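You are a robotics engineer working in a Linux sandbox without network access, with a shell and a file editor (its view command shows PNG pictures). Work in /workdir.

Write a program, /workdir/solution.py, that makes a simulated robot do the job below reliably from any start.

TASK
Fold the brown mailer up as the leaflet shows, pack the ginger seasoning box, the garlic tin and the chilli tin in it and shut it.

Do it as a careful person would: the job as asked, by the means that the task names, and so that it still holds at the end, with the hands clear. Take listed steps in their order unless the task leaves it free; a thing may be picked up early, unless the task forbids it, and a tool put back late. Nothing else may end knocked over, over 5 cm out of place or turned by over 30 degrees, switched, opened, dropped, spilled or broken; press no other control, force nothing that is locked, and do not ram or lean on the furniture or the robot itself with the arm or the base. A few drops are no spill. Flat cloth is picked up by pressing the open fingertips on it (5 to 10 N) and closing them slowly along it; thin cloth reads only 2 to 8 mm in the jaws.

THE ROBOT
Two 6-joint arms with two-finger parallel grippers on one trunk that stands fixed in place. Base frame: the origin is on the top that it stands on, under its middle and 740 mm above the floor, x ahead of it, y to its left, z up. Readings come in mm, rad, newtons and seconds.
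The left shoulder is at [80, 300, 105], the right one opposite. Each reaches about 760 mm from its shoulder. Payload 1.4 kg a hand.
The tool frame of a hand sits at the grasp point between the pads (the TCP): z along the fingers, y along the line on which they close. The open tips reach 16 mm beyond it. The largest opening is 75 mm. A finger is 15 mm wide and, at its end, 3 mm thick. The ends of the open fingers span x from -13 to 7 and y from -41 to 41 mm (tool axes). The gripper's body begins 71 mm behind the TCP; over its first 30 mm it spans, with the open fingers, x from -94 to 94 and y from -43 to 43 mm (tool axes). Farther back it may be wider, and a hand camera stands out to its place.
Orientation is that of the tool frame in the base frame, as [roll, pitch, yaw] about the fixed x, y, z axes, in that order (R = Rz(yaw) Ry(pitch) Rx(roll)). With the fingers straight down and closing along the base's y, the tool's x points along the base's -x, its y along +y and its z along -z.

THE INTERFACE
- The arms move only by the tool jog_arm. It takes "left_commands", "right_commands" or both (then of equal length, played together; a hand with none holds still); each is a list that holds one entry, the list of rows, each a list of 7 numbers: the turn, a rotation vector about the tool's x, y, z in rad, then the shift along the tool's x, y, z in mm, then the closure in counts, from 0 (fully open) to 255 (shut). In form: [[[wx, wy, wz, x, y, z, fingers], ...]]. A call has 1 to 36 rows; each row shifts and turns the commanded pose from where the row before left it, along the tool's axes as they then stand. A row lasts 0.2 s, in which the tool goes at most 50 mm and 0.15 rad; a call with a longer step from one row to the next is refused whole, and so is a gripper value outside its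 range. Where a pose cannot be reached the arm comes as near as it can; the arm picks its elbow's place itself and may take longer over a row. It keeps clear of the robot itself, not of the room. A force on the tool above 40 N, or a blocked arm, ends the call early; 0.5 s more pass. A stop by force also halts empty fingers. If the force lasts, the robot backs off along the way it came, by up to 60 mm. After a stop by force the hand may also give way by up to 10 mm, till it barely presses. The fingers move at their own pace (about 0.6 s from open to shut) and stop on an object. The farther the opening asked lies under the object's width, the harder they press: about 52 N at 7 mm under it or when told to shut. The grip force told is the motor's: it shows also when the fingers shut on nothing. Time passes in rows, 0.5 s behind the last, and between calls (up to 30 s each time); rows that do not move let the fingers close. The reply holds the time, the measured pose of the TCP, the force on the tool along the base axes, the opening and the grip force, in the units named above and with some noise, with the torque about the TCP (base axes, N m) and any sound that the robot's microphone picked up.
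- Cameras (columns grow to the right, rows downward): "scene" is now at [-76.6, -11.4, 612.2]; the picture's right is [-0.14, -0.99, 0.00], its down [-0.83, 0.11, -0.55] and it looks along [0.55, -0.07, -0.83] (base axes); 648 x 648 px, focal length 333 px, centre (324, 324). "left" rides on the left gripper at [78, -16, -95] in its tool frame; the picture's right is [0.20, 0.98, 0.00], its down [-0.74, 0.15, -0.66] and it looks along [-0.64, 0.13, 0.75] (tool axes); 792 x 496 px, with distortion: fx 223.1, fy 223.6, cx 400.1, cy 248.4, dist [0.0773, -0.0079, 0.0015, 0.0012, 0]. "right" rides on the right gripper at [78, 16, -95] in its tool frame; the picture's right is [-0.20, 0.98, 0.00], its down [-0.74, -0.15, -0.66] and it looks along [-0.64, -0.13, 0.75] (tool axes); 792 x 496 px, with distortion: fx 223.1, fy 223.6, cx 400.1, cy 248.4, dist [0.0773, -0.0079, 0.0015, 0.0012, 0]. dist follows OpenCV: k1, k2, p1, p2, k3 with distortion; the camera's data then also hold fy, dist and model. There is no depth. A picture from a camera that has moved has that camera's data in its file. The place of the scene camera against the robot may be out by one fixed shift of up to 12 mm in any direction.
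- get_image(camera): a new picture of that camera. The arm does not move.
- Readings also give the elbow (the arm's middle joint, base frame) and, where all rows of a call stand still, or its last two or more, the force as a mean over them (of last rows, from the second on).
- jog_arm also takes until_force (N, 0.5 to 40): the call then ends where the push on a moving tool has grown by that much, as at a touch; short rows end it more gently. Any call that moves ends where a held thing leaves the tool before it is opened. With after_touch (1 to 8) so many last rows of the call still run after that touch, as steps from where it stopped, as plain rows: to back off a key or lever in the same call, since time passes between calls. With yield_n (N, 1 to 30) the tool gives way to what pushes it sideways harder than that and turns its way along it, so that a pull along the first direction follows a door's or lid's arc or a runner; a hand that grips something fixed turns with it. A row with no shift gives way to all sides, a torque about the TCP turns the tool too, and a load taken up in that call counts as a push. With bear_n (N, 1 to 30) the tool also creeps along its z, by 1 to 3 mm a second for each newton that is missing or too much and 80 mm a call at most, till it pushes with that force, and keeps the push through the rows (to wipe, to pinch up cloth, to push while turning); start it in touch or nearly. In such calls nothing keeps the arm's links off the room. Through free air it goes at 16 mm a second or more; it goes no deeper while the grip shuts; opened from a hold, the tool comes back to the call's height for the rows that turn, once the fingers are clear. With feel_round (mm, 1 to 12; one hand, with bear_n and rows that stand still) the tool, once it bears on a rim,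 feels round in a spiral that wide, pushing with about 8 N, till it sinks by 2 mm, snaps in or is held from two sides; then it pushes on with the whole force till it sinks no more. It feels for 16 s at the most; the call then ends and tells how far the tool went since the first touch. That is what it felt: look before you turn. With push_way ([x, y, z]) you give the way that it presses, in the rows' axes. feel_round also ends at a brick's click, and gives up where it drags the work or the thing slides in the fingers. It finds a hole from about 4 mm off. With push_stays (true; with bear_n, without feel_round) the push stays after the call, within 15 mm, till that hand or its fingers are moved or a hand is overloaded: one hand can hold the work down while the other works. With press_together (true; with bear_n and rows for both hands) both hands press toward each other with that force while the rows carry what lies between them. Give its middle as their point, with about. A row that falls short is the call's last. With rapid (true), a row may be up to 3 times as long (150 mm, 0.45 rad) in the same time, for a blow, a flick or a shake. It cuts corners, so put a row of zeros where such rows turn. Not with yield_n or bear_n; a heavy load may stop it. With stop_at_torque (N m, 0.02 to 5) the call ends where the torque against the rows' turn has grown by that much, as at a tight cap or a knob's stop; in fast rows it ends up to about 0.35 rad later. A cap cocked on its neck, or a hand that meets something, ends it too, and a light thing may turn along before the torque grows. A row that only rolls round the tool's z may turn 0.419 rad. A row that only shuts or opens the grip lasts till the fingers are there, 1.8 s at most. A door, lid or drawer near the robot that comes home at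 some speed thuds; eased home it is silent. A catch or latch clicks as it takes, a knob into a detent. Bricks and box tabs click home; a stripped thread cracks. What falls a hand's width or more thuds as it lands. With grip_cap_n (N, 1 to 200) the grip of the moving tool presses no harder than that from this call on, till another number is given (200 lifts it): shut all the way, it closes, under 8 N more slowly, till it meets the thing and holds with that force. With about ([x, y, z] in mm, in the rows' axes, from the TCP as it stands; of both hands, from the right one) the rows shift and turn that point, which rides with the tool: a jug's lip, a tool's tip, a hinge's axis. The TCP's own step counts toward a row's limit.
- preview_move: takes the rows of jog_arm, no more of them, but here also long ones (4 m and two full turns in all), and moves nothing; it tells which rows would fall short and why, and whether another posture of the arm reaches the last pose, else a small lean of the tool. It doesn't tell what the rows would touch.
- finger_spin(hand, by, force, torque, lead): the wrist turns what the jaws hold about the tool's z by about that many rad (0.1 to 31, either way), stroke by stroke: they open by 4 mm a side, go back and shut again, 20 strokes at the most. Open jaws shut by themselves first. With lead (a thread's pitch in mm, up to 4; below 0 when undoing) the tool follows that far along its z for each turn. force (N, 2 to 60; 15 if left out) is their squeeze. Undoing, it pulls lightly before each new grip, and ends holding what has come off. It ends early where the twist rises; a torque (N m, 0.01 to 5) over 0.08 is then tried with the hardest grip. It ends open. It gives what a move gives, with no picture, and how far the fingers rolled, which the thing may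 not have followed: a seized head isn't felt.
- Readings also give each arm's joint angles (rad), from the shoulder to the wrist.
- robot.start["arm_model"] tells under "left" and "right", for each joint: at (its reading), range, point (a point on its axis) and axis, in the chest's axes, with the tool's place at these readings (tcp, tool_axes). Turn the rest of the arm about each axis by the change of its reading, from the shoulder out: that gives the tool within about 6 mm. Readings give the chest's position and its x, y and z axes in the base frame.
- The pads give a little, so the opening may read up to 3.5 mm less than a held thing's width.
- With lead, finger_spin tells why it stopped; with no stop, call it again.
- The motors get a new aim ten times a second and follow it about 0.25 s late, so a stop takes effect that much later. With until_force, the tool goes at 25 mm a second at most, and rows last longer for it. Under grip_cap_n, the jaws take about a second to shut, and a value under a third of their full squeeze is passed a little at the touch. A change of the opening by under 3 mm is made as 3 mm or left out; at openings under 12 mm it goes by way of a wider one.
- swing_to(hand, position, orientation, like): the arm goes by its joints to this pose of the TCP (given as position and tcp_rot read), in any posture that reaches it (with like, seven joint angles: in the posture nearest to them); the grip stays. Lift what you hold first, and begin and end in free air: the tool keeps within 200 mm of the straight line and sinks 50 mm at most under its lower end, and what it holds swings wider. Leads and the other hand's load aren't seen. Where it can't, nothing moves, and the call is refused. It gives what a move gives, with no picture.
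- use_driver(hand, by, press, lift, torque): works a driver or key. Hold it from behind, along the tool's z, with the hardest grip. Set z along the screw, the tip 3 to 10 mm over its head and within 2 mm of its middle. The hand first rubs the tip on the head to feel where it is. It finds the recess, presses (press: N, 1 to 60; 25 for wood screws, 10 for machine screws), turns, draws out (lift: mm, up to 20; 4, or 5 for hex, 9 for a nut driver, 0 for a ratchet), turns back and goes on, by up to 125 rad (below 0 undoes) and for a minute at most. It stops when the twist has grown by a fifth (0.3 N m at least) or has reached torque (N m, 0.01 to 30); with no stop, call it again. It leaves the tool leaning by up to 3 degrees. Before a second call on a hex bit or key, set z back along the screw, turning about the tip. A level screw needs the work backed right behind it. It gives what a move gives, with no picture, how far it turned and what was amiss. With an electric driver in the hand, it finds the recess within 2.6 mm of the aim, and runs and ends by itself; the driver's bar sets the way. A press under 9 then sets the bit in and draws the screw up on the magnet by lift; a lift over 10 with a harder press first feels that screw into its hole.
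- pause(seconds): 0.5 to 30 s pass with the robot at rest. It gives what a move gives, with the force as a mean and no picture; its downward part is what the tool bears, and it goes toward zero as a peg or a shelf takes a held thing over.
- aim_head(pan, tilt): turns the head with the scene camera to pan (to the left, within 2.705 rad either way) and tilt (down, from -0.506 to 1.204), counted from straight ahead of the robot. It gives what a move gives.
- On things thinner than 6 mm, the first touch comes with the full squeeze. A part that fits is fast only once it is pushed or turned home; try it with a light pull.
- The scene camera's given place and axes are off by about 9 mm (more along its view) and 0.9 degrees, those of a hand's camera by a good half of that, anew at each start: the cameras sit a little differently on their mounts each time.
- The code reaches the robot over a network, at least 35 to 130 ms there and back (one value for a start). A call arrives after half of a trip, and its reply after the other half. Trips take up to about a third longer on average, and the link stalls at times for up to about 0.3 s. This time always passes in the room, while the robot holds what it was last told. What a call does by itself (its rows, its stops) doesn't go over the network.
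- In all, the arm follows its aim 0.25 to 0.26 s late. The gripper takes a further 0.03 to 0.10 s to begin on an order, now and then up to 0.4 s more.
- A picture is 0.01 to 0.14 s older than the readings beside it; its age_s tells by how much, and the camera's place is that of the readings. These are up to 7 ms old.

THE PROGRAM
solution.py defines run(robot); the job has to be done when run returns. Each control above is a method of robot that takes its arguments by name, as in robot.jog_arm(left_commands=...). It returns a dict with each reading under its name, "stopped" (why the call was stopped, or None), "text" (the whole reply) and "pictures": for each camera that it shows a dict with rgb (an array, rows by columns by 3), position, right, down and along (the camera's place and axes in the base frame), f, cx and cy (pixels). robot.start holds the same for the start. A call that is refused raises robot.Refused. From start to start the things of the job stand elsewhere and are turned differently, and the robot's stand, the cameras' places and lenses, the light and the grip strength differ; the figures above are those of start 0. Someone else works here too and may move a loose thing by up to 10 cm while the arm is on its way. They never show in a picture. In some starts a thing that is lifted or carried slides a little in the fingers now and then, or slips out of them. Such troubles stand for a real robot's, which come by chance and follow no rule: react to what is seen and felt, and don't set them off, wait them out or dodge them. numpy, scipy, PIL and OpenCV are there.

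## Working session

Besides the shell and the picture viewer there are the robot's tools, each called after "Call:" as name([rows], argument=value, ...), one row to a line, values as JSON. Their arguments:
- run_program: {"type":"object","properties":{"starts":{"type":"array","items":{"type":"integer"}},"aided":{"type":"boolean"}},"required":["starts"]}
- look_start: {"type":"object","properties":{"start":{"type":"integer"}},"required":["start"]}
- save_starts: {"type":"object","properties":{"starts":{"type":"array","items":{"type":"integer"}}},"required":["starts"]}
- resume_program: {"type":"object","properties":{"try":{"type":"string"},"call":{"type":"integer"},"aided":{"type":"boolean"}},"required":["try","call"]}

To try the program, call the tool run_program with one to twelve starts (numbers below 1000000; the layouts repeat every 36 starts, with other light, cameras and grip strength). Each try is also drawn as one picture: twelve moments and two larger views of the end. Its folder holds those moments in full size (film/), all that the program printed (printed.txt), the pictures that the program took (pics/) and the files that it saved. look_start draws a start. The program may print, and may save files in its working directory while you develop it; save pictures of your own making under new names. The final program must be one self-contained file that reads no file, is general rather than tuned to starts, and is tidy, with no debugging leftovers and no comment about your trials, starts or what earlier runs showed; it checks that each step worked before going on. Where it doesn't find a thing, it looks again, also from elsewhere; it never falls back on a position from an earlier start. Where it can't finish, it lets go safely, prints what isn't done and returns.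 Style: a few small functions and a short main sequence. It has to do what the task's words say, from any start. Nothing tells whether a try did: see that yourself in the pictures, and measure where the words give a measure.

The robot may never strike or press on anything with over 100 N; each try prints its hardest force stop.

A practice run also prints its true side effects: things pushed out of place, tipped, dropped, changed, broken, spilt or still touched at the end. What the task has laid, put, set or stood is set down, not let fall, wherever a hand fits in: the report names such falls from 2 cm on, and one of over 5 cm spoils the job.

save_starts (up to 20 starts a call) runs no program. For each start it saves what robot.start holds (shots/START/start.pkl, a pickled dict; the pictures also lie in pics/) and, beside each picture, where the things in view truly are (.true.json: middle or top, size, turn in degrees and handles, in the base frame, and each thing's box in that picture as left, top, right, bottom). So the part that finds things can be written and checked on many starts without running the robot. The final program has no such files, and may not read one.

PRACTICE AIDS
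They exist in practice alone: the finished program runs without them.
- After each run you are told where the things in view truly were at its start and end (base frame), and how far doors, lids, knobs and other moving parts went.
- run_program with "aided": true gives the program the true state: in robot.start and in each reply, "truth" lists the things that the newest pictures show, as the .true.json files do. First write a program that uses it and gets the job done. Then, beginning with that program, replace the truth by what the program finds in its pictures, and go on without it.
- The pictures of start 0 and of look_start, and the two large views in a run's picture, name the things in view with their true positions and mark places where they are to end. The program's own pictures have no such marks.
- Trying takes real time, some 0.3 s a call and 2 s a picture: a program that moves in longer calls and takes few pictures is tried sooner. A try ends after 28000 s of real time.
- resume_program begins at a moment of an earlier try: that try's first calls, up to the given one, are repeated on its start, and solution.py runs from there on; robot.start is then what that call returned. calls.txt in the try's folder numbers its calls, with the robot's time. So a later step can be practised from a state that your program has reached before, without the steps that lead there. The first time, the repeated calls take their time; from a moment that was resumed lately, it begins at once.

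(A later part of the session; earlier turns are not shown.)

```bash
cd /workdir && cat src/d_view.py src/e_rig.py
```

```text
# ---------------------------------------------------------------- seeing

FINGER = np.array([(8, -1, 18), (8, 5, 18), (-15, -1, 10), (9, 1, -70), (9, 28, -70), (9, 27, -50),
                   (-70, 1, -55), (-70, 27, -55)], float)
BODY = np.array([(x, y, z) for x in (-90, 8) for y in (-50, 50) for z in (-110, -60)], float)
MAST = np.array([(-z / 4, 0, z, 55 if z < 40 else 30) for z in range(0, 400, 25)], float)


class View:
    """A picture with its camera's pose, and a mask of what the robot itself hides in it."""

    def __init__(self, picture, place, axes, arms=()):
        self.rgb, self.place, self.axes = picture['rgb'], place, axes
        self.f = vec(picture['f'], picture.get('fy', picture['f']))
        self.centre = vec(picture['cx'], picture['cy'])
        self.lens = picture.get('dist', np.zeros(5))
        smooth = cv2.GaussianBlur(self.rgb.astype(np.float32), (0, 0), 0.7)
        self.light = np.log(smooth.sum(2) + 30)
        brown = smooth[..., 0] - smooth[..., 2]
        self.brown = brown / max(np.percentile(brown, 95), 25)
        self.hidden = np.zeros(self.rgb.shape[:2], np.uint8)
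        self.hide(np.vstack([MAST] + [arm.balls(arm.q, arm.gap) * (1, 1, 1, 1.1) for arm in arms]), arms)

    def project(self, points, place=None, axes=None):
        local = (points - (self.place if place is None else place)) @ (self.axes if axes is None else axes).T
        x, y = (local[..., i] / np.maximum(local[..., 2], 1e-3) for i in (0, 1))
        k1, k2, p1, p2, _ = self.lens
        r2 = np.minimum(x * x + y * y, 5.0)
        k = 1 + k1 * r2 + k2 * r2 * r2
        return np.stack([x * k + 2 * p1 * x * y + p2 * (r2 + 2 * x * x),
                         y * k + p1 * (r2 + 2 * y * y) + 2 * p2 * x * y], -1).clip(-9, 9) * self.f + self.centre

    def hide(self, balls, arms):
        shapes = [vec(*middle) + radius * unit(np.array([(x, y, z) for x in (-1, 0, 1) for y in (-1, 0, 1)
                                                   for z in (-1, 0, 1)], float))
                  for *middle, radius in balls if np.linalg.norm(self.place - middle) > 150]
        for arm in arms:
            p, R = arm.pose()
            shapes += [p + part @ R.T for part in
                       (BODY, *((FINGER + Y * arm.gap / 2) * (1, s, 1) for s in (1, -1)))]
        for corners in shapes:
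            if ((corners - self.place) @ self.axes[2]).min() > 5:
                cv2.fillConvexPoly(self.hidden, cv2.convexHull(np.int32(self.project(corners))), 1)
        self.hidden = cv2.dilate(self.hidden, np.ones((7, 7)))

    def shows(self, points, pixels):
        inside = ((pixels > 3) & (pixels < vec(*self.hidden.shape[::-1]) - 4)).all(-1)
        return (inside & ((points - self.place) @ self.axes[2] > 20)
                & (self.sample(self.hidden, pixels, 0) == 0))

    @staticmethod
    def sample(image, pixels, order=1):
        return map_coordinates(image, [pixels[..., 1], pixels[..., 0]], order=order, mode='nearest')


def outline(view, state, chosen=slice(None)):
    """The box's visible edges in a view: panel, flat place, pixel, outward normal, and card behind or not."""
    poses = Rs, ts = panel_poses(state)
    panel, crease = EDGE_PANEL[chosen], EDGE_CREASE[chosen]
    R = Rs[panel]
    place, tangent, normal = (np.einsum('nij,nj->ni', R, a[chosen])
                              for a in (EDGE_PLACE, EDGE_TANGENT, EDGE_NORMAL))
    place += ts[panel]
    sight = unit(view.place - place)
    facing, side = (sight * R[:, :, 2]).sum(1), (sight * normal).sum(1)
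    flat = EDGE_PLACE[chosen] - Z * (CARD / 2 * np.sign(facing * side))[:, None]
    edge = np.einsum('nij,nj->ni', R, flat) + ts[panel]
    across = unit(np.cross(tangent, sight))
    across *= np.sign((across * normal).sum(1, keepdims=True) + 1e-9)
    pixel = view.project(edge)
    along = unit(view.project(edge + 0.5 * tangent) - pixel)[:, ::-1] * (1, -1)
    along *= np.sign(((view.project(edge + 0.5 * across) - pixel) * along).sum(1, keepdims=True) + 1e-9)
    distance = np.linalg.norm(view.place - place, axis=1)
    beyond = card_along(poses, view.place, edge + 2.5 * across, panel)
    seen = (view.shows(edge, pixel) & ((card_along(poses, view.place, edge - across, panel) - 1) * distance > -4)
            & (abs(beyond - 1) * distance > 6) & (abs((tangent * sight).sum(1)) < 0.95)
            & (~crease | (state[2 + panel] > 30)))
    return panel[seen], flat[seen], pixel[seen], along[seen], np.isfinite(beyond)[seen]


def edge_strength(view, pixel, normal, on_card, reach):
    """How much the picture looks like an edge of the card at each step along the normals."""
    steps = np.arange(-reach - 1, reach + 1.01, 0.5)
    at = pixel[:, None] + steps[:, None] * normal[:, None]
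    brown, light = view.sample(view.brown, at), view.sample(view.light, at)
    strength = np.where(on_card[:, None], 2 * abs(light[:, :-4] - light[:, 4:]), brown[:, :-4] - brown[:, 4:])
    return steps[2:-2], strength * (view.sample(view.hidden, at[:, 2:-2], 0) == 0)


def match_edges(view, state, reach):
    """Visible edge points with the pixel at which the picture shows them, and how many were looked for."""
    panel, flat, pixel, normal, on_card = outline(view, state)
    steps, strength = edge_strength(view, pixel, normal, on_card, reach)
    best = np.clip((strength * np.exp(-0.8 * (steps / reach) ** 2)).argmax(1), 1, len(steps) - 2)
    a, b, c = (strength[np.arange(len(best)), best + k] for k in (-1, 0, 1))
    offset = steps[best] + 0.5 * np.clip(0.5 * (a - c) / (a - 2 * b + c - 1e-6), -1, 1)
    found = b > 0.12
    return panel[found], flat[found], (pixel + offset[:, None] * normal)[found], normal[found], len(found)


def fit(views, state, spread, camera_spreads, reaches):
    """Fits the box's state and each camera's pose to the edges in the views.

    The spreads tell how far each may be off. Gives the state and the share of edge points that match."""
    free = np.flatnonzero(spread)
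    poses = [(view.place, view.axes) for view in views]
    scale = np.r_[spread[free], np.repeat(camera_spreads, 3)]
    x, start = np.zeros(len(scale)), state.copy()

    def unpack(x):
        now = start.copy()
        now[free] += x[:len(free)]
        return now, [(place + d[:3], axes @ rot(np.radians(d[3:])))
                     for (place, axes), d in zip(poses, x[len(free):].reshape(-1, 6))]

    def residuals(x):
        now, cameras = unpack(x)
        Rs, ts = panel_poses(now)
        return np.concatenate([x / scale] + [
            0.5 * ((view.project(np.einsum('nij,nj->ni', Rs[panel], flat) + ts[panel], *camera) - pixel)
                   * normal).sum(1)
            for view, camera, (panel, flat, pixel, normal, _) in zip(views, cameras, matches)])

    for reach in reaches:
        matches = [match_edges(view, state, reach) for view in views]
        x = solve(residuals, x, (reach / 4, max(reach / 12, 0.3)), slice(len(x), None))
        state, cameras = unpack(x)
        for view, camera in zip(views, cameras):
            view.place, view.axes = camera
    good = np.sum(abs(residuals(x)[len(x):]) < 0.6)
    return state, good / max(sum(m[4] for m in matches), 1), good


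def search_place(view, state, shift, swivel):
    """Slides and turns the box's silhouette to where it best parts brown from what is not brown."""
    panel, flat, _, normal, on_card = outline(view, state)
    (Rs, ts), middle, across = panel_poses(state), vec(*state[:2], 0), (1.5 + shift / 50) * normal[~on_card]
    points = (np.einsum('nij,nj->ni', Rs[panel], flat) + ts[panel] - middle)[~on_card]
    steps = np.linspace(-shift, shift, 2 * int(1.5 * shift ** 0.5) + 1)
    offsets, found = np.array([(x, y, 0) for x in steps for y in steps]), []
    for angle in np.linspace(-swivel, swivel, 11):
        at = view.project(points @ turn(Z, angle).T + middle + offsets[:, None])
        step = (view.sample(view.brown, at - across) - view.sample(view.brown, at + across)).clip(-0.3, 0.5)
        score = (step * (view.sample(view.hidden, at, 0) == 0)).sum(1)
        found.append((score.max(), *offsets[score.argmax(), :2], angle))
    return state + np.r_[max(found)[1:], np.zeros(16)]


def edge_score(views, state):
    """How well the box's edges, in a state, lie on edges in the views."""
    strengths = [edge_strength(view, *outline(view, state)[2:], 1)[1].max(1) for view in views]
    return (np.concatenate(strengths).clip(0, 0.35) - 0.17).sum()


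def measure(views, box, doubts, shift=25):
    """The box's state in the views (the scene first), and the share of its edges that are found.

    The doubts give the range of angles in which a crease is sought afresh; all others are taken as near."""
    spread = np.r_[15, 15, 5, np.full(16, 2.5)]
    spread[[2 + NAMES.index(name) for name in doubts]] = 10
    cameras = [(0.3, 0.05)] + [(1, 0.25)] * (len(views) - 1)
    box = box.bent({})
    for reaches in ((6, 4), (3, 2.5)):
        if reaches[0] > 3:
            box.state = search_place(views[0], box.state, shift, 5 + shift / 4)
        for name, (low, high) in doubts.items():
            angles, expected = np.arange(low, high + 1, 3), box[name]
            box[name] = max(angles, key=lambda a: edge_score(views, box.bent({name: a}).state) - abs(a - expected) / 300)
        box.state, share, _ = fit(views, box.state, spread, cameras, reaches)
    return box.state, share


def table_map(view, height, step=5.0, area=((-200, 620), (-700, 760))):
    """The picture laid on a level plane: the points, their colours and whether each is in sight."""
    x, y = np.meshgrid(*(np.arange(*span, step) for span in area), indexing='ij')
    points = np.dstack([x, y, 0 * x + height])
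    pixels = view.project(points)
    colours = cv2.remap(view.rgb, *np.float32(pixels).transpose(2, 0, 1), cv2.INTER_LINEAR)
    return points, np.float32(colours), view.shows(points, pixels)


def warmth(colours):
    return (colours[..., 0] - colours[..., 2]) / (colours.sum(-1) + 20)


def best_placing(evidence, points, shape, headings):
    """Lays a shape (a square mask about its origin) over a map: best score, place and heading."""
    found, middle = [], (len(shape) - 1) / 2
    for degrees in headings:
        turned = cv2.warpAffine(shape, cv2.getRotationMatrix2D((middle, middle), degrees, 1), shape.shape)
        ring = cv2.dilate(turned, np.ones((9, 9))) - turned
        kernel = turned / turned.sum() - ring / ring.sum()
        score = cv2.filter2D(evidence, -1, kernel, borderType=cv2.BORDER_CONSTANT)
        found.append((score.max(), *points.reshape(-1, 3)[score.argmax(), :2], degrees))
    return max(found)


def find_blank(view):
    """The flat blank in a picture of the scene camera, or None."""
    points, colours, seen = table_map(view, CARD)
    warm = warmth(colours)
    warm -= np.median(warm[seen & (abs(points[..., 0] - 150) < 150)].clip(max=np.percentile(warm[seen], 40)))
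    shape = np.float32(np.pad(LABELS >= 0, ((25, 176), (75, 76)))[::5, ::5])
    evidence = np.float32((np.clip(warm / 0.15, 0, 1) - 0.5) * seen)
    _, *placing = best_placing(evidence, points, shape, range(-180, 180, 4))
    box = Box(*placing)
    box.state, share, _ = fit([view], box.state, np.r_[60, 60, 20, np.zeros(16)], (9, 0.9), (10, 6, 4, 3))
    return box if share > 0.6 else None


def find_table_edge(view):
    """The x of the table's front edge, where its grey gives way to the warmer floor."""
    points, colours, seen = table_map(view, 0, 2.0)
    warm = np.where(seen & (abs(points[..., 1] + 30) < 420), warmth(colours), np.nan)
    rows = np.flatnonzero(abs(points[:, 0, 0] - 400) < 130)
    steps = [np.nanmedian(warm[i + 1:i + 6].mean(0) - warm[i - 5:i].mean(0)) for i in rows]
    return points[rows[np.nanargmax(steps)], 0, 0]


def tinted(colours, hues, least):
    hue, saturation, value = cv2.split(cv2.cvtColor(colours / 255, cv2.COLOR_RGB2HSV))
    return ((hue - hues[0]) % 360 < hues[1] - hues[0]) & (saturation > least) & (value > 0.15)


def find_goods(view, name, floor=BOARD_TOP):
    """Where one of the goods stands on a floor of some height, and the heading of its length; or None."""
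    goods, step = GOODS[name], 2.0
    points, colours, seen = table_map(view, floor + 12, step, ((-80, 470), (-400, 760)))
    mask = cv2.morphologyEx(np.uint8(tinted(colours, goods.hues, goods.saturation) & seen), cv2.MORPH_CLOSE, np.ones((7, 7)))
    found = []
    for contour in cv2.findContours(mask, cv2.RETR_EXTERNAL, cv2.CHAIN_APPROX_NONE)[0]:
        hull = cv2.convexHull(contour)[:, 0]
        if len(hull) > 3 and cv2.dilate(np.uint8(~seen), np.ones((3, 3)))[hull[:, 1], hull[:, 0]].mean() < 0.1:
            flat = np.float32(points[hull[:, 1], hull[:, 0], :2])
            middle, sides, angle = cv2.minAreaRect(flat)
            misfit = abs(vec(*sorted(sides)) - 3 - (goods.width, goods.length)).max()
            found.append((misfit, *middle, angle + 90 * (sides[1] > sides[0])))
    if found and min(found)[0] < 14:
        _, x, y, angle = min(found)
        return vec(x, y, floor), angle
    return None


def find_board(view, near):
    """The middle of the white board near a point, and the heading of its length; or None."""
    points, colours, seen = table_map(view, BOARD_TOP, 4.0, near[:2, None] + (-300, 300))
    on_it = np.any([tinted(colours, goods.hues, goods.saturation) for goods in GOODS.values()], 0)
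    pale = np.log(colours.min(-1) + 10)
    level = np.percentile(pale[seen & (np.linalg.norm(points - near, axis=-1) < 120)], 90) if seen.any() else 0
    evidence = np.float32(np.where(on_it, 0, np.clip(3 * (pale - level) + 1, -1, 1)) * seen)
    shape = np.float32(np.pad(np.ones((69, 33)), ((10, 10), (28, 28))))
    score, x, y, angle = best_placing(evidence, points, shape, range(0, 180, 2))
    return (vec(x, y, BOARD_TOP), angle) if score > 0.4 and np.hypot(*(near[:2] - (x, y))) < 170 else None


# ---------------------------------------------------------------- moving

TIP = 16.0
OPEN, SHUT = 75.0, 0.0
DETOURS = np.array([(0, 0, 0), (0, 0, 50), (0, 50, 0), (0, 50, 50), (60, 0, 20), (-40, 40, 0), (0, 0, 100), (0, 100, 0),
                    (0, 90, 90), (50, 50, 50), (-40, 90, 40), (100, 0, 60), (30, -60, 50)], float)


def lean(toward, degrees, camera):
    """Tool axes: fingers down with the camera on the given side, then leant to point toward a way."""
    return turn(unit(np.cross(toward, Z)), degrees) @ frame(-Z, camera)


def tip_at(point, R, opening, finger=0):
    """The goal that puts one fingertip (+1, -1: on that side of the tool's y; 0: their middle) at a point."""
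    return point - R @ vec(0, finger * opening / 2, TIP), R, opening


class Rig:
    """The robot, moved in true poses."""

    def __init__(self, robot):
        self.robot = robot
        self.arms = {hand: Arm(hand, robot.start) for hand in HANDS}
        self.box = None
        self.sightings = []
        self.scene_error = np.zeros(3), np.eye(3)
        self.clicks = 0

    def take(self, reply):
        for arm in self.arms.values():
            arm.read(reply)
        self.clicks += reply['text'].count('click')
        return reply

    def recover(self, reply):
        """After a stop the robot aims near where it is; a swing on the spot makes that aim known."""
        for hand, arm in self.arms.items():
            arm.told, arm.slack = arm.reading, True
            try:
                self.robot.swing_to(hand=hand, position=reply[hand + '_position'],
                                    orientation=reply[hand + '_tcp_rot'], like=reply[hand + '_joint angles'])
            except self.robot.Refused:
                pass

    def play(self, plans, hold=0, **options):
        """Runs each hand's list of (joint angles, opening). Gives why it ended early, or None."""
        done, count = 0, max(map(len, plans.values())) + hold
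        while done < count:
            batch = range(done, min(done + 36, count))
            slack = {hand: [(arm.aim, arm.opening)] for hand, arm in self.arms.items() if arm.slack}
            rows = {hand + '_commands': [[self.arms[hand].row(*plan[min(i, len(plan) - 1)]) for i in batch]]
                    for hand, plan in {**slack, **plans}.items()}
            reply = self.take(self.robot.jog_arm(**rows, **options))
            stopped, done = reply['stopped'], batch.stop
            for arm in self.arms.values():
                arm.slack = False
            if stopped:
                self.recover(reply)
            if stopped and 'left the tool' in stopped:
                row = re.search(r'row (\d+)', stopped)
                done = min(batch.start + int(row[1]) if row else done, count - 1)
            elif stopped or 'out of reach' in reply['text']:
                for hand in plans:
                    self.arms[hand].forget_aim()
                return stopped or 'out of reach'
        return None

    def move(self, paths, pace=30, **options):
        """Takes each hand through its goals (place, axes, opening) in straight lines, pace mm to a row."""
        plans = {hand: [] for hand in paths}
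        last = {hand: self.arms[hand].goal for hand in paths}
        for goals in zip(*paths.values()):
            steps = {hand: (p - last[hand][0], log(last[hand][1].T @ R), opening - last[hand][2])
                     for hand, (p, R, opening) in zip(paths, goals)}
            count = 1 + int(max(max(np.linalg.norm(shift), 330 * np.linalg.norm(spin), abs(change) / 2)
                                for shift, spin, change in steps.values()) / pace)
            for hand, (shift, spin, change) in steps.items():
                p, R, opening = last[hand]
                for s in np.arange(1, count + 1) / count:
                    q, room = self.arms[hand].joints(p + shift * s, R @ rot(spin * s))
                    if room < 0:
                        raise Failed(f'the {hand} arm cannot reach {np.round(p + shift * s)}')
                    plans[hand].append((q, opening + change * s))
            last = dict(zip(paths, goals))
        return self.play(plans, **options)

    def leave(self, hand, goals, pace=30, **options):
        """Takes a hand away from the work, and goes on more slowly after a stop."""
        for slower in (1, 2, 3):
            if not self.move({hand: goals}, pace / slower, **options):
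                return
        raise Failed(f'the {hand} hand is caught')

    def route(self, hand, goal, floor, detour):
        """A plan by the joints that is shifted by a detour on its way, and how near it comes to the box."""
        arm, (p, R, opening) = self.arms[hand], goal
        p0, R0, _ = last = arm.goal
        corners, room = zip(*(arm.joints(*pose) for pose in ((p0 + detour, R0), (p + detour, R), (p, R))))
        if room[-1] < 0:
            raise Failed(f'the {hand} arm cannot reach {np.round(p)}')
        corners = [arm.aim, *corners]
        fine = [arm.pose(a + (b - a) * s) for a, b in zip(corners, corners[1:])
                for s in np.linspace(0, 1, 2 + int(60 * abs(b - a).max()))]
        for place, _ in fine:
            place[2] = max(place[2], min(floor, p[2], p0[2]))
        plan = []
        for (place, axes), (ahead, then) in zip(fine, fine[1:]):
            if np.linalg.norm(ahead - last[0]) > 36 or np.linalg.norm(log(then.T @ last[1])) > 0.115:
                plan.append((arm.joints(place, axes)[0], opening))
                last = place, axes
        plan.append((corners[-1], opening))
        card = cKDTree(self.box.cloud() if self.box else [-1000 * Z])
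        gaps = [min(20, (card.query(balls[:, :3])[0] - balls[:, 3]).min())
                for balls in (arm.balls(*step) for step in [(arm.aim, arm.opening), *plan])]
        return plan, min(gaps) - min(gaps[0], gaps[-1]) - 100 * (detour.any() and min(room) < 0.02)

    def swing(self, goals, floor=60):
        """Takes each hand to its goal round the box, with the tool no lower than floor on the way."""
        plans = {}
        for hand, goal in goals.items():
            routes = []
            for detour in DETOURS * (1, SIDE[hand], 1):
                plan, gap = self.route(hand, goal, floor, detour)
                if gap > max((best for _, best in routes), default=-np.inf):
                    free = self.allows(hand, [q for q, _ in plan[::-1 - len(plan) // 30][::-1]])
                    routes.append((plan, gap - 200 * (not free)))
                if routes[-1][1] > -2:
                    break
            plans[hand] = max(routes, key=lambda route: route[1])[0]
            self.arms[hand].trim /= 2
        return self.play(plans, hold=1)

    def reach(self, hand, goals, tolerance, pace=30):
        """Moves a hand through free air, and pushes its joints the last bit to their aim."""
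        arm = self.arms[hand]
        self.move({hand: goals}, pace, hold=2)
        for _ in range(3):
            (p, R), (aim, axes, _) = arm.pose(), arm.goal
            if np.linalg.norm(p - aim + TIP * (R - axes)[:, 2]) < tolerance:
                break
            arm.trim = np.clip(arm.trim + 0.8 * (arm.aim - arm.q), -0.03, 0.03)
            self.play({hand: [(arm.aim, arm.opening)]}, hold=1)

    def allows(self, hand, joints):
        """Whether the robot lets the arm take these joint angles one after another."""
        arm = self.arms[hand]
        lead_in = np.linspace(arm.aim, joints[0], 2 + int(abs(joints[0] - arm.aim).max() / 1.3))[1:-1]
        poses = [arm.told] + [fk(hand, q)[:2] for q in (*lead_in, *joints)]
        rows = [[*map(float, log(R0.T @ R)), *map(float, R0.T @ (p - p0)), 128]
                for (p0, R0), (p, R) in zip(poses, poses[1:])]
        short = re.search(r'short: row [\d, ]*?(\d+) \(', self.robot.preview_move(**{hand + '_commands': [rows]})['text'])
        return not short or int(short[1]) <= len(lead_in)

    def can(self, hand, goals, margin=0.04):
        """Whether the arm can take these poses without coming to a joint's end or meeting the robot."""
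        joints, room = zip(*(self.arms[hand].joints(p, R) for p, R, _ in goals))
        return min(room) > margin and self.allows(hand, joints)

    def choose(self, hand, paths):
        """The first of some paths that the arm can follow."""
        for goals in paths:
            if self.can(hand, goals):
                return goals
        raise Failed(f'the {hand} arm finds no way to reach the place')

    def view(self, camera):
        picture = self.robot.get_image(camera=camera)['pictures'][camera]
        if camera in HANDS:
            return View(picture, *self.arms[camera].camera(), self.arms.values())
        shift, twist = self.scene_error
        axes = np.array([picture[k] for k in ('right', 'down', 'along')])
        return View(picture, picture['position'] + shift, twist @ axes, self.arms.values())

    def aim_head(self, point):
        self.take(self.robot.aim_head(pan=float(np.arctan2(point[1], point[0] + 100)), tilt=float(
            np.clip(np.arctan2(610, np.hypot(point[0] + 80, point[1])), 0, 1.2))))

    def park(self, *hands):
        self.swing({hand: (vec(300, 300 * SIDE[hand], 300), lean(X, 45, -X), OPEN) for hand in hands}, 150)


# ---------------------------------------------------------------- calibrating

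def survey_poses(rig, hand, box, count):
    """Poses with widely differing wrist angles from which the hand camera sees the blank."""
    arm, random, found, chosen = rig.arms[hand], np.random.default_rng(0), [], []
    middle = box.middle + Y * SIDE[arm.hand] * np.clip(-SIDE[arm.hand] * box.middle[1] - 100, 0, 150)
    for _ in range(4000):
        p = middle + random.uniform((-90, -160, 80), (120, 160, 190))
        R = lean(heading(random.uniform(0, 360)), random.uniform(0, 48), heading(random.uniform(0, 360)))
        q, room = arm.joints(p, R)
        place, axes = arm.camera(q)
        wrist = p + R @ WRIST
        if (room > 0.2 and q[1] > -0.2 and axes[2, 2] < -0.5 and wrist[1] * SIDE[arm.hand] > -60
                and min(np.hypot(*point[:2]) for point in (p, place, wrist)) > 160
                and np.hypot(*(wrist - base_of(arm.hand))[:2]) > 170
                and np.linalg.norm(place - axes[2] * place[2] / axes[2, 2] - middle) < 110):
            found.append((q, (p, R, OPEN)))
    while found and len(chosen) < count:
        found.sort(key=lambda a: min((np.linalg.norm(a[0] - b[0]) for b in chosen), default=0))
        q, goal = found.pop()
        if rig.can(hand, [goal]):
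            chosen.append((q, goal))
    return [goal for _, goal in sorted(chosen, key=lambda a: a[0][5])]


def adjust(rig, box):
    """Fits both arms' errors and the blank's place to where the hand cameras found themselves."""
    places = 1 + max(sighting[0] for sighting in rig.sightings)

    def residuals(x):
        for arm, error in zip(rig.arms.values(), x[:30].reshape(2, 15)):
            arm.set_error(error)
        parts = [x[:30] / np.tile(ARM_ERROR, 2)]
        for index, hand, q, state, place, axes in rig.sightings:
            shift = x[30 + 3 * index:][:3]
            middle, R = vec(*state[:2], 0), turn(Z, shift[2])
            p, A = rig.arms[hand].camera(q)
            parts += [(middle + R @ (place - middle) + vec(*shift[:2], 0) - p) / 0.9,
                      np.degrees(log(A.T @ axes @ R.T)) / 0.3]
        return np.concatenate(parts + [x[30:] / 50])

    x = solve(residuals, np.zeros(30 + 3 * places), (100, 10, 4, 2, 2), slice(30, None))
    box.state[:3] = rig.sightings[-1][3][:3] + x[-3:]
    return np.median(abs(residuals(x)[30:]))


def calibrate(rig, box, hands, count=7):
    """Looks at the flat blank from several poses of each hand, to learn the arms' errors and its place."""
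    index = 1 + max((sighting[0] for sighting in rig.sightings), default=-1)
    for hand in hands:
        before = len(rig.sightings)
        for goal in survey_poses(rig, hand, box, count):
            rig.swing({hand: goal}, 80)
            view = rig.view(hand)
            _, share, matched = fit([view], box.state, np.zeros(19), (20, 5), (30, 25, 15, 15, 8, 4, 2.5))
            if share > 0.6 and matched > 80:
                rig.sightings.append((index, hand, rig.arms[hand].q, box.state.copy(), view.place, view.axes))
        rig.park(hand)
        if len(rig.sightings) < before + count // 2:
            raise Failed(f'the {hand} camera does not see the blank well enough')
    if adjust(rig, box) > 2:
        raise Failed('the pictures of the blank do not agree')
    rig.scene_error = np.zeros(3), np.eye(3)
    view = rig.view('scene')
    place, axes = view.place, view.axes
    if fit([view], box.state, np.zeros(19), (9, 0.9), (20, 10, 6, 4, 3))[1] < 0.6:
        raise Failed('the blank is not where the hands saw it')
    rig.scene_error = view.place - place, view.axes @ axes.T


def look(rig, box, doubts, *hands):
    """Measures the mailer anew. The doubts give, for creases that were worked, the least, likely and most angle."""
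    box.state = box.bent({name: likely for name, (_, likely, _) in doubts.items()}).state
    ranges, found = {name: (low, high) for name, (low, _, high) in doubts.items()}, []
    for shift in (25, 120):
        found.append(measure([rig.view(camera) for camera in ('scene', *hands)], box, ranges, shift))
        if found[-1][1] > 0.75:
            break
    state, share = max(found, key=lambda f: f[1])
    if share < 0.5:
        raise Failed('the mailer does not look as it should')
    box.state = state
```

```bash
cd /workdir && sed -n 1,290p src/f_skills.py
```

```text
# ---------------------------------------------------------------- handling
# At the folding place the front wall faces the robot, so v grows toward the right hand.

WALL = 63.5
SET = 28  # rows for which a fold is held, so that the card keeps it
SIGN = {'left': '-', 'right': '+'}


def backed(goal, by, way=None):
    """The same goal, drawn back along the fingers (or shifted along a way)."""
    p, R, opening = goal
    return p + by * (-R[:, 2] if way is None else way), R, opening


def tips(arm):
    """Where the middle between the fingertips is."""
    p, R = arm.pose()
    return p + TIP * R[:, 2]


def corner(R):
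    """How far the middle of a leaning fingertip lies above its lower corner."""
    return 7 * abs(R[2, 0]) * Z


def outward(box, hand, degrees=0):
    """The level way from the box to a hand's side, or turned from there toward the front."""
    a = np.radians(degrees)
    return box.way(np.sin(a), -SIDE[hand] * np.cos(a), 0)


def stand_by(rig, box, *hands):
    """Takes hands to the side, where they are clear of the box and their cameras see it."""
    goals = {}
    for hand in hands:
        out = outward(box, hand, 45)
        place = vec(max(box.middle[0] - 40, 240), SIDE[hand] * max(270 + SIDE[hand] * box.middle[1], 250), 170)
        goals[hand] = place, lean(-out, 10, out), SHUT
    rig.swing(goals, 120)


def hold(rig, hand, box):
    """Presses the base down with the fingertips, the hand leaning off to its own side and to the front."""
    arm = rig.arms[hand]

    def path(v, tilt, swivel):
        out = outward(box, hand, swivel)
        R = lean(-out, tilt, out)
        point = box.at(25, -SIDE[hand] * v, CARD)
        goal = tip_at(point + corner(R), R, SHUT)
        return [backed(backed(goal, 60), 60, Z), backed(goal, 50, Z), backed(goal, 5, Z), goal,
                arm.pressing(goal, -18 * Z, point)]

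    goals = rig.choose(hand, (path(v, tilt, swivel) for tilt, swivel in ((45, 45), (40, 35)) for v in (25, 0, -20)))
    rig.swing({hand: goals[0]})
    rig.reach(hand, goals[1:3], 3)
    rig.move({hand: goals[3:]}, 5)
    return goals[3]


def let_go(rig, hand, goal):
    rig.leave(hand, [backed(goal, 3, Z)], 8)
    rig.leave(hand, [backed(goal, 50, Z), backed(backed(goal, 70), 70, Z)])


def lever(rig, hand, box, panel, spots, leans):
    """One fingertip presses into the crease, the other shuts on the flap's edge, and the hand leans in."""
    arm, (_, point, flat, _) = rig.arms[hand], PANELS[panel]
    way, wide = box.way(*flat), min(WALL * np.cos(np.radians(box[panel])) + 10, OPEN)

    def on_pivot(stance, angle, opening, up=0):
        pivot, R, _ = stance
        return tip_at(pivot + up * Z, turn(np.cross(way, Z), angle) @ R, opening, -np.sign(R[:, 1] @ way))

    def pressing(stance, angle, gap, opening):
        return *arm.pressing(on_pivot(stance, angle, gap), -18 * Z, stance[0])[:2], opening

    stances = [(box.at(*(point - 2 * flat)[:2] + along * abs(flat[1::-1]), CARD), frame(-Z, side * np.cross(way, Z)), far)
               for far in leans for along in spots for side in (1, -1)]
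    stance = next((s for s in stances if rig.can(hand, [
        on_pivot(s, -2, wide, 70), pressing(s, -2, wide, wide), pressing(s, s[2], 60, 60), on_pivot(s, s[2], 40, 3),
        on_pivot(s, s[2], OPEN, 3), on_pivot(s, 0, OPEN, 80)], 0.06)), None)
    if stance is None:
        raise Failed(f'the {hand} arm finds no way to the {panel} flap')
    rig.swing({hand: on_pivot(stance, -2, wide, 70)})
    rig.reach(hand, [on_pivot(stance, -2, wide, 4)], 1.5)
    rig.move({hand: [on_pivot(stance, -2, wide), pressing(stance, -2, wide, wide)]}, 5)
    rig.play({hand: [(arm.aim, SHUT)]}, hold=4, grip_cap_n=22)
    gap = arm.gap
    far = stance[2] if gap > 15 else 20 * (panel == 'front')  # shut jaws have drawn the flap upright already
    rig.move({hand: [pressing(stance, a, gap, SHUT) for a in np.linspace(0, far, 6)[1:]]}, 20)
    arm.opening = wide = min(gap + 12, OPEN)
    rig.leave(hand, [on_pivot(stance, far, wide, 3)], 14, grip_cap_n=200)
    rig.leave(hand, [on_pivot(stance, far / 2, OPEN, 12), on_pivot(stance, 0, OPEN, 80)])


def carry(rig, hand, box, place):
    """Pinches the front wall, slides the blank to a place and turns it there as far as the wrist goes."""
    arm, wide = rig.arms[hand], WALL * np.cos(np.radians(box['front'])) + 20
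    shift, spin = place[:2] - box.state[:2], (place[2] - box.state[2] + 45) % 360 - 45
    stages = [Box(*box.state[:3] + (*shift * min(i / 5, 1), spin * max(i - 5, 0) / 18)) for i in range(24)]

    def path(v, side, count):
        def at(stage, up, opening, u=55):
            R = frame(-Z, stage.way(0, side, 0))
            return tip_at(stage.at(u, v, 10.5 + up), R, opening, -np.sign(R[:, 1] @ stage.way(1, 0, 0)))

        end = stages[count - 1]
        return ([at(box, 70, wide, 50), at(box, 0, wide, 50), at(box, 0, SHUT)]
                + [at(stage, 5, SHUT) for stage in stages[:count]]
                + [at(end, 1, SHUT), at(end, 1, 30, 52), at(end, 20, 55, 50), at(end, 100, 60, 50)]), end

    options = (path(v, side, count) for count in range(24, 3, -2) for v in (-30, 30) for side in (1, -1))
    goals, end = next((option for option in options if rig.can(hand, option[0], 0.08)), (None, None))
    if goals is None:
        raise Failed(f'the {hand} arm finds no way to turn the blank')
    rig.swing({hand: goals[0]})
    rig.reach(hand, goals[1:2], 3)
    rig.move({hand: goals[2:3]}, 15, hold=3)
    rig.move({hand: goals[3:-3]}, 25)
    rig.leave(hand, goals[-3:], 20)
    box.state[:3] = end.state[:3]


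def fold_back(rig, box):
    """The left hand forks the overhanging lid and lifts it; then it grips it and bears the back wall down."""
    arm, inward = rig.arms['left'], box.way(0, 1, 0)

    def fork(back, lid, opening, clear=0, v=-86, push=0, press=0):
        state = box.bent({'back': back, 'lid': lid})
        up, along = state.way(0, 0, 1, 'lid'), state.way(1, 0, 0, 'lid')
        point = state.at(-146, v, -clear, 'lid')
        R = frame(inward + along * np.interp(back, (0, 100), (0, 0.5))
                  + up * np.interp(back, (0, 105, 160), (-0.36, 0, 0.45)), along)
        return arm.pressing(tip_at(point, R, opening, -np.sign(R[:, 1] @ up)), push * up - press * Z, point)

    holder = hold(rig, 'right', box)
    start = box['back']
    rig.swing({'left': backed(fork(start, 0, 70, 14, -185), 60, Z)})
    rig.move({'left': [fork(start, 0, 70, 14, -185), fork(start, 0, 70, 14)]}, 20)
    rig.move({'left': [fork(a, 5, np.interp(a, (0, 100), (70, 20)), push=a / 45)
                       for a in np.linspace(start, 105, 9)]}, 22)
    rig.move({'left': [fork(112, -12, SHUT, push=3)]}, 5, hold=4, grip_cap_n=25)
    rig.move({'left': [fork(124, -22, SHUT, push=4)]}, 10)
    rig.move({'left': [fork(124, -22, SHUT, push=2.5, press=4)]}, 10)
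    let_go(rig, 'right', holder)
    stand_by(rig, box, 'right')
    rig.move({'left': [fork(134, -20, SHUT, push=1, press=6), fork(142, -20, SHUT, push=1, press=12)]}, 8)
    for press in range(15, 38, 3):
        rig.move({'left': [fork(148, -20, SHUT, push=1, press=press)]}, 3, hold=1)
        if tips(arm)[2] < 40 or np.linalg.norm(arm.force) > 32:
            break
    rig.play({'left': [(arm.aim, SHUT)]}, hold=SET)
    rig.leave('left', [fork(back, lid, SHUT) for back, lid in ((140, -20), (125, -12), (105, -5), (94, 0))], 15)
    rig.leave('left', [fork(92, 0, 50, 25), fork(92, 0, 50, 25, -190)], grip_cap_n=200)


def on_front(rig, hand, box, angle, opening, press=0):
    """The goal that has the top of the front wall between the fingers, with the hand leaning off to its side."""
    state, out = box.bent({'front': angle}), outward(box, hand)
    R = frame(state.way(-1, 0, 0, 'front') - out * np.tan(np.radians(34)), out)
    point = state.at(95, -SIDE[hand] * 52, CARD / 2, 'front')
    return rig.arms[hand].pressing(tip_at(point, R, opening), -press * Z, point)


def grip_front(rig, hand, box, angle, place):
    """Takes the mailer by its front wall, slides it to a place and presses it down with the wall at an angle."""
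    goal = on_front(rig, hand, box, box['front'], 40)
    over = backed(goal, 40, box.way(1, 0, 0, 'front'))
    rig.swing({hand: backed(over, 55, Z)}, 130)
    rig.reach(hand, [over, goal], 3)
    rig.move({hand: [on_front(rig, hand, box, box['front'], SHUT)]}, hold=3)
    box.state[:3] = place
    rig.move({hand: [on_front(rig, hand, box, box['front'], SHUT)]}, 10, hold=1)
    tilt_front(rig, hand, box, angle)


def tilt_front(rig, hand, box, angle):
    rig.move({hand: [on_front(rig, hand, box, a, SHUT, 10) for a in np.linspace(box['front'], angle, 3)]}, 8)
    box['front'] = angle


def release_front(rig, hand, box):
    goal = on_front(rig, hand, box, box['front'], 40)
    rig.leave(hand, [(*goal[:2], SHUT), goal, backed(goal, 40, box.way(0.3, 0, 1)), backed(goal, 90, Z)], 20)


def fold_front_ear(rig, box, hand):
    """One finger leads the ear round its crease; then the jaws press it toward the wall."""
    s, out = -SIDE[hand], outward(box, hand)
    inward, down = box.way(0, 0, 1, 'front'), box.way(-1, 0, 0, 'front')

    def path(tilt, slant):
        def at(n, e, opening):
            R = frame(down - out * np.tan(np.radians(tilt)) + inward * np.tan(np.radians(slant)), out)
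            return tip_at(box.at(86, s * (95 + e), n, 'front'), R, opening, np.sign(R[:, 1] @ inward))

        return [backed(at(-26, 36, SHUT), 70, Z), at(-26, 36, SHUT), at(0, 36, SHUT), at(24, 27, 26), at(36, 2, 44),
                at(34, -24, 38), at(26, -30, 27), at(44, -26, 46), at(56, 0, 58), backed(at(56, 10, 60), 80, Z)]

    goals = rig.choose(hand, [path(tilt, slant) for slant in (0, -10, -18) for tilt in (20, 10, 30)])
    rig.swing({hand: goals[0]}, 130)
    rig.move({hand: goals[1:7]}, 12, hold=SET)
    rig.leave(hand, goals[7:], 18)


def fold_back_ear(rig, box, hand):
    """A fingertip sweeps a back ear in and well past square."""
    arm, s, ear = rig.arms[hand], -SIDE[hand], 'back ear' + SIGN[hand]

    def path(first):
        def on_ear(angle, off=0, push=0):
            state = box.bent({ear: angle})
            out = outward(box, hand, np.interp(angle, (40, 140), (first, 40)))
            R = lean(-out, 56, np.cross(out, Z) * s)
            point = state.at(-71, s * 137, -6 - off, ear)
            return arm.pressing(tip_at(point, R, SHUT), push * state.way(0, 0, 1, ear), point)

        start = min(box[ear], 90)
        return ([backed(on_ear(start, 18), 70), on_ear(start, 18)]
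                + [on_ear(a, push=a / 90) for a in np.linspace(start, 150, 8)]
                + [on_ear(a) for a in (125, 95, 65)] + [backed(on_ear(60, 8), 70)])

    goals = rig.choose(hand, map(path, (0, 10, 20, 30)))
    rig.swing({hand: goals[0]})
    rig.move({hand: goals[1:10]}, 16, hold=SET)
    rig.leave(hand, goals[10:], 20)


def raise_back(rig, box, hand):
    """A fingertip behind the root of a wing nudges the back wall upright."""
    def path(swivel):
        out = outward(box, hand, swivel)
        R = lean(-out, 45, np.cross(out, Z) * -SIDE[hand])

        def behind(angle, v, off):
            state = box.bent({'back': angle, 'lid': 0})
            return tip_at(state.at(-160, -SIDE[hand] * v, -6 - off, 'lid'), R, SHUT)

        start = behind(box['back'], 175, 25)
        return [backed(start, 30), behind(box['back'], 98, 25), behind(80, 98, 0), behind(97, 98, 0),
                behind(70, 98, 15), behind(70, 180, 15)]

    goals = rig.choose(hand, map(path, (0, 10, 20)))
    rig.swing({hand: goals[0]}, 130)
    rig.move({hand: goals[:4]}, 15, hold=2)
    rig.leave(hand, goals[4:], 20)


def roll_side(rig, box, hand):
    """A finger gets under a side flap and raises it, the jaws roll it over, and the palm presses its tabs home."""
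    s, arm = -SIDE[hand], rig.arms[hand]
    out, back = outward(box, hand), box.way(-1, 0, 0)

    def at(v, h, tilt, opening=SHUT, push=(0, 0)):
        R = turn(np.cross(-out, Z), tilt) @ lean(back, np.interp(tilt, (0, 45), (20, 0)), -back)
        point = box.at(4, s * v, h)
        goal = tip_at(point + corner(R), R, opening, -np.sign(R[:, 1] @ out))
        return arm.pressing(goal, -push[0] * out - push[1] * Z, point)

    def astride(angle, radius, outer_v, outer_h, push):
        v, h = 98 - radius * np.sin(np.radians(angle)), 65 + radius * np.cos(np.radians(angle))
        return at(v, h, np.degrees(np.arctan2(h - outer_h, outer_v - v)), np.hypot(outer_v - v, h - outer_h), push)

    def jaws(u, h, slant, opening, v=95, press=0):
        R = lean(back, slant, -back)
        return arm.pressing(tip_at(box.at(u, s * v, h) + corner(R), R, opening), -press * Z, box.at(20, s * 95, 66))

    rig.swing({hand: at(245, 70, 45)})
    rig.reach(hand, [at(245, 7, 45)], 2)
    rig.move({hand: [at(212, 7, 45)]}, 12)
    rig.move({hand: [at(98 + r * np.cos(np.radians(a)), r * np.sin(np.radians(a)), 50, push=(a / 50, 0))
                     for a, r in ((12, 100), (25, 98), (38, 97), (50, 96))]
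              + [at(135, 88, 50, 44, (1, 0)), at(100, 94, 50, 50, (1, 0))]}, 15)
    rig.move({hand: [astride(25, 29, 112, 56, (2, 0)), astride(50, 30, 107, 52, (3, 2)),
                     astride(75, 32, 105, 50, (2, 3)), astride(100, 34, 104, 48, (1, 4)),
                     astride(125, 36, 104, 42, (0, 4)), astride(140, 40, 104, 36, (0, 3))]}, 8, hold=SET)
    heard = rig.clicks
    rig.move({hand: [jaws(4, 28, 20, 42, 83), jaws(4, 20, 20, 30, 89), jaws(4, 20, 20, 13)]}, 5, hold=2)
    rig.move({hand: [jaws(4, 22, 20, 17), jaws(-20, 22, 35, 17), jaws(-43, 24, 48, 17)]}, 8)
    for _ in range(3):
        rig.move({hand: [jaws(-43, 22, 48, SHUT)]}, hold=3)
        rig.move({hand: [jaws(-43, 22, 48, SHUT)]}, hold=2, grip_cap_n=9)
        rig.move({hand: [jaws(-43, 14, 48, SHUT), jaws(-43, 13, 48, SHUT, press=12)]}, 4, hold=3)
        rig.move({hand: [jaws(-43, 13, 48, 16, press=12)]}, hold=2, grip_cap_n=200)
        rig.move({hand: [jaws(-43, 24, 48, 16)]}, 8)
        if rig.clicks > heard:
            break
    rig.leave(hand, [jaws(-43, 24, 48, 30), jaws(-20, 100, 40, 30)], 15)
    return rig.clicks > heard
```

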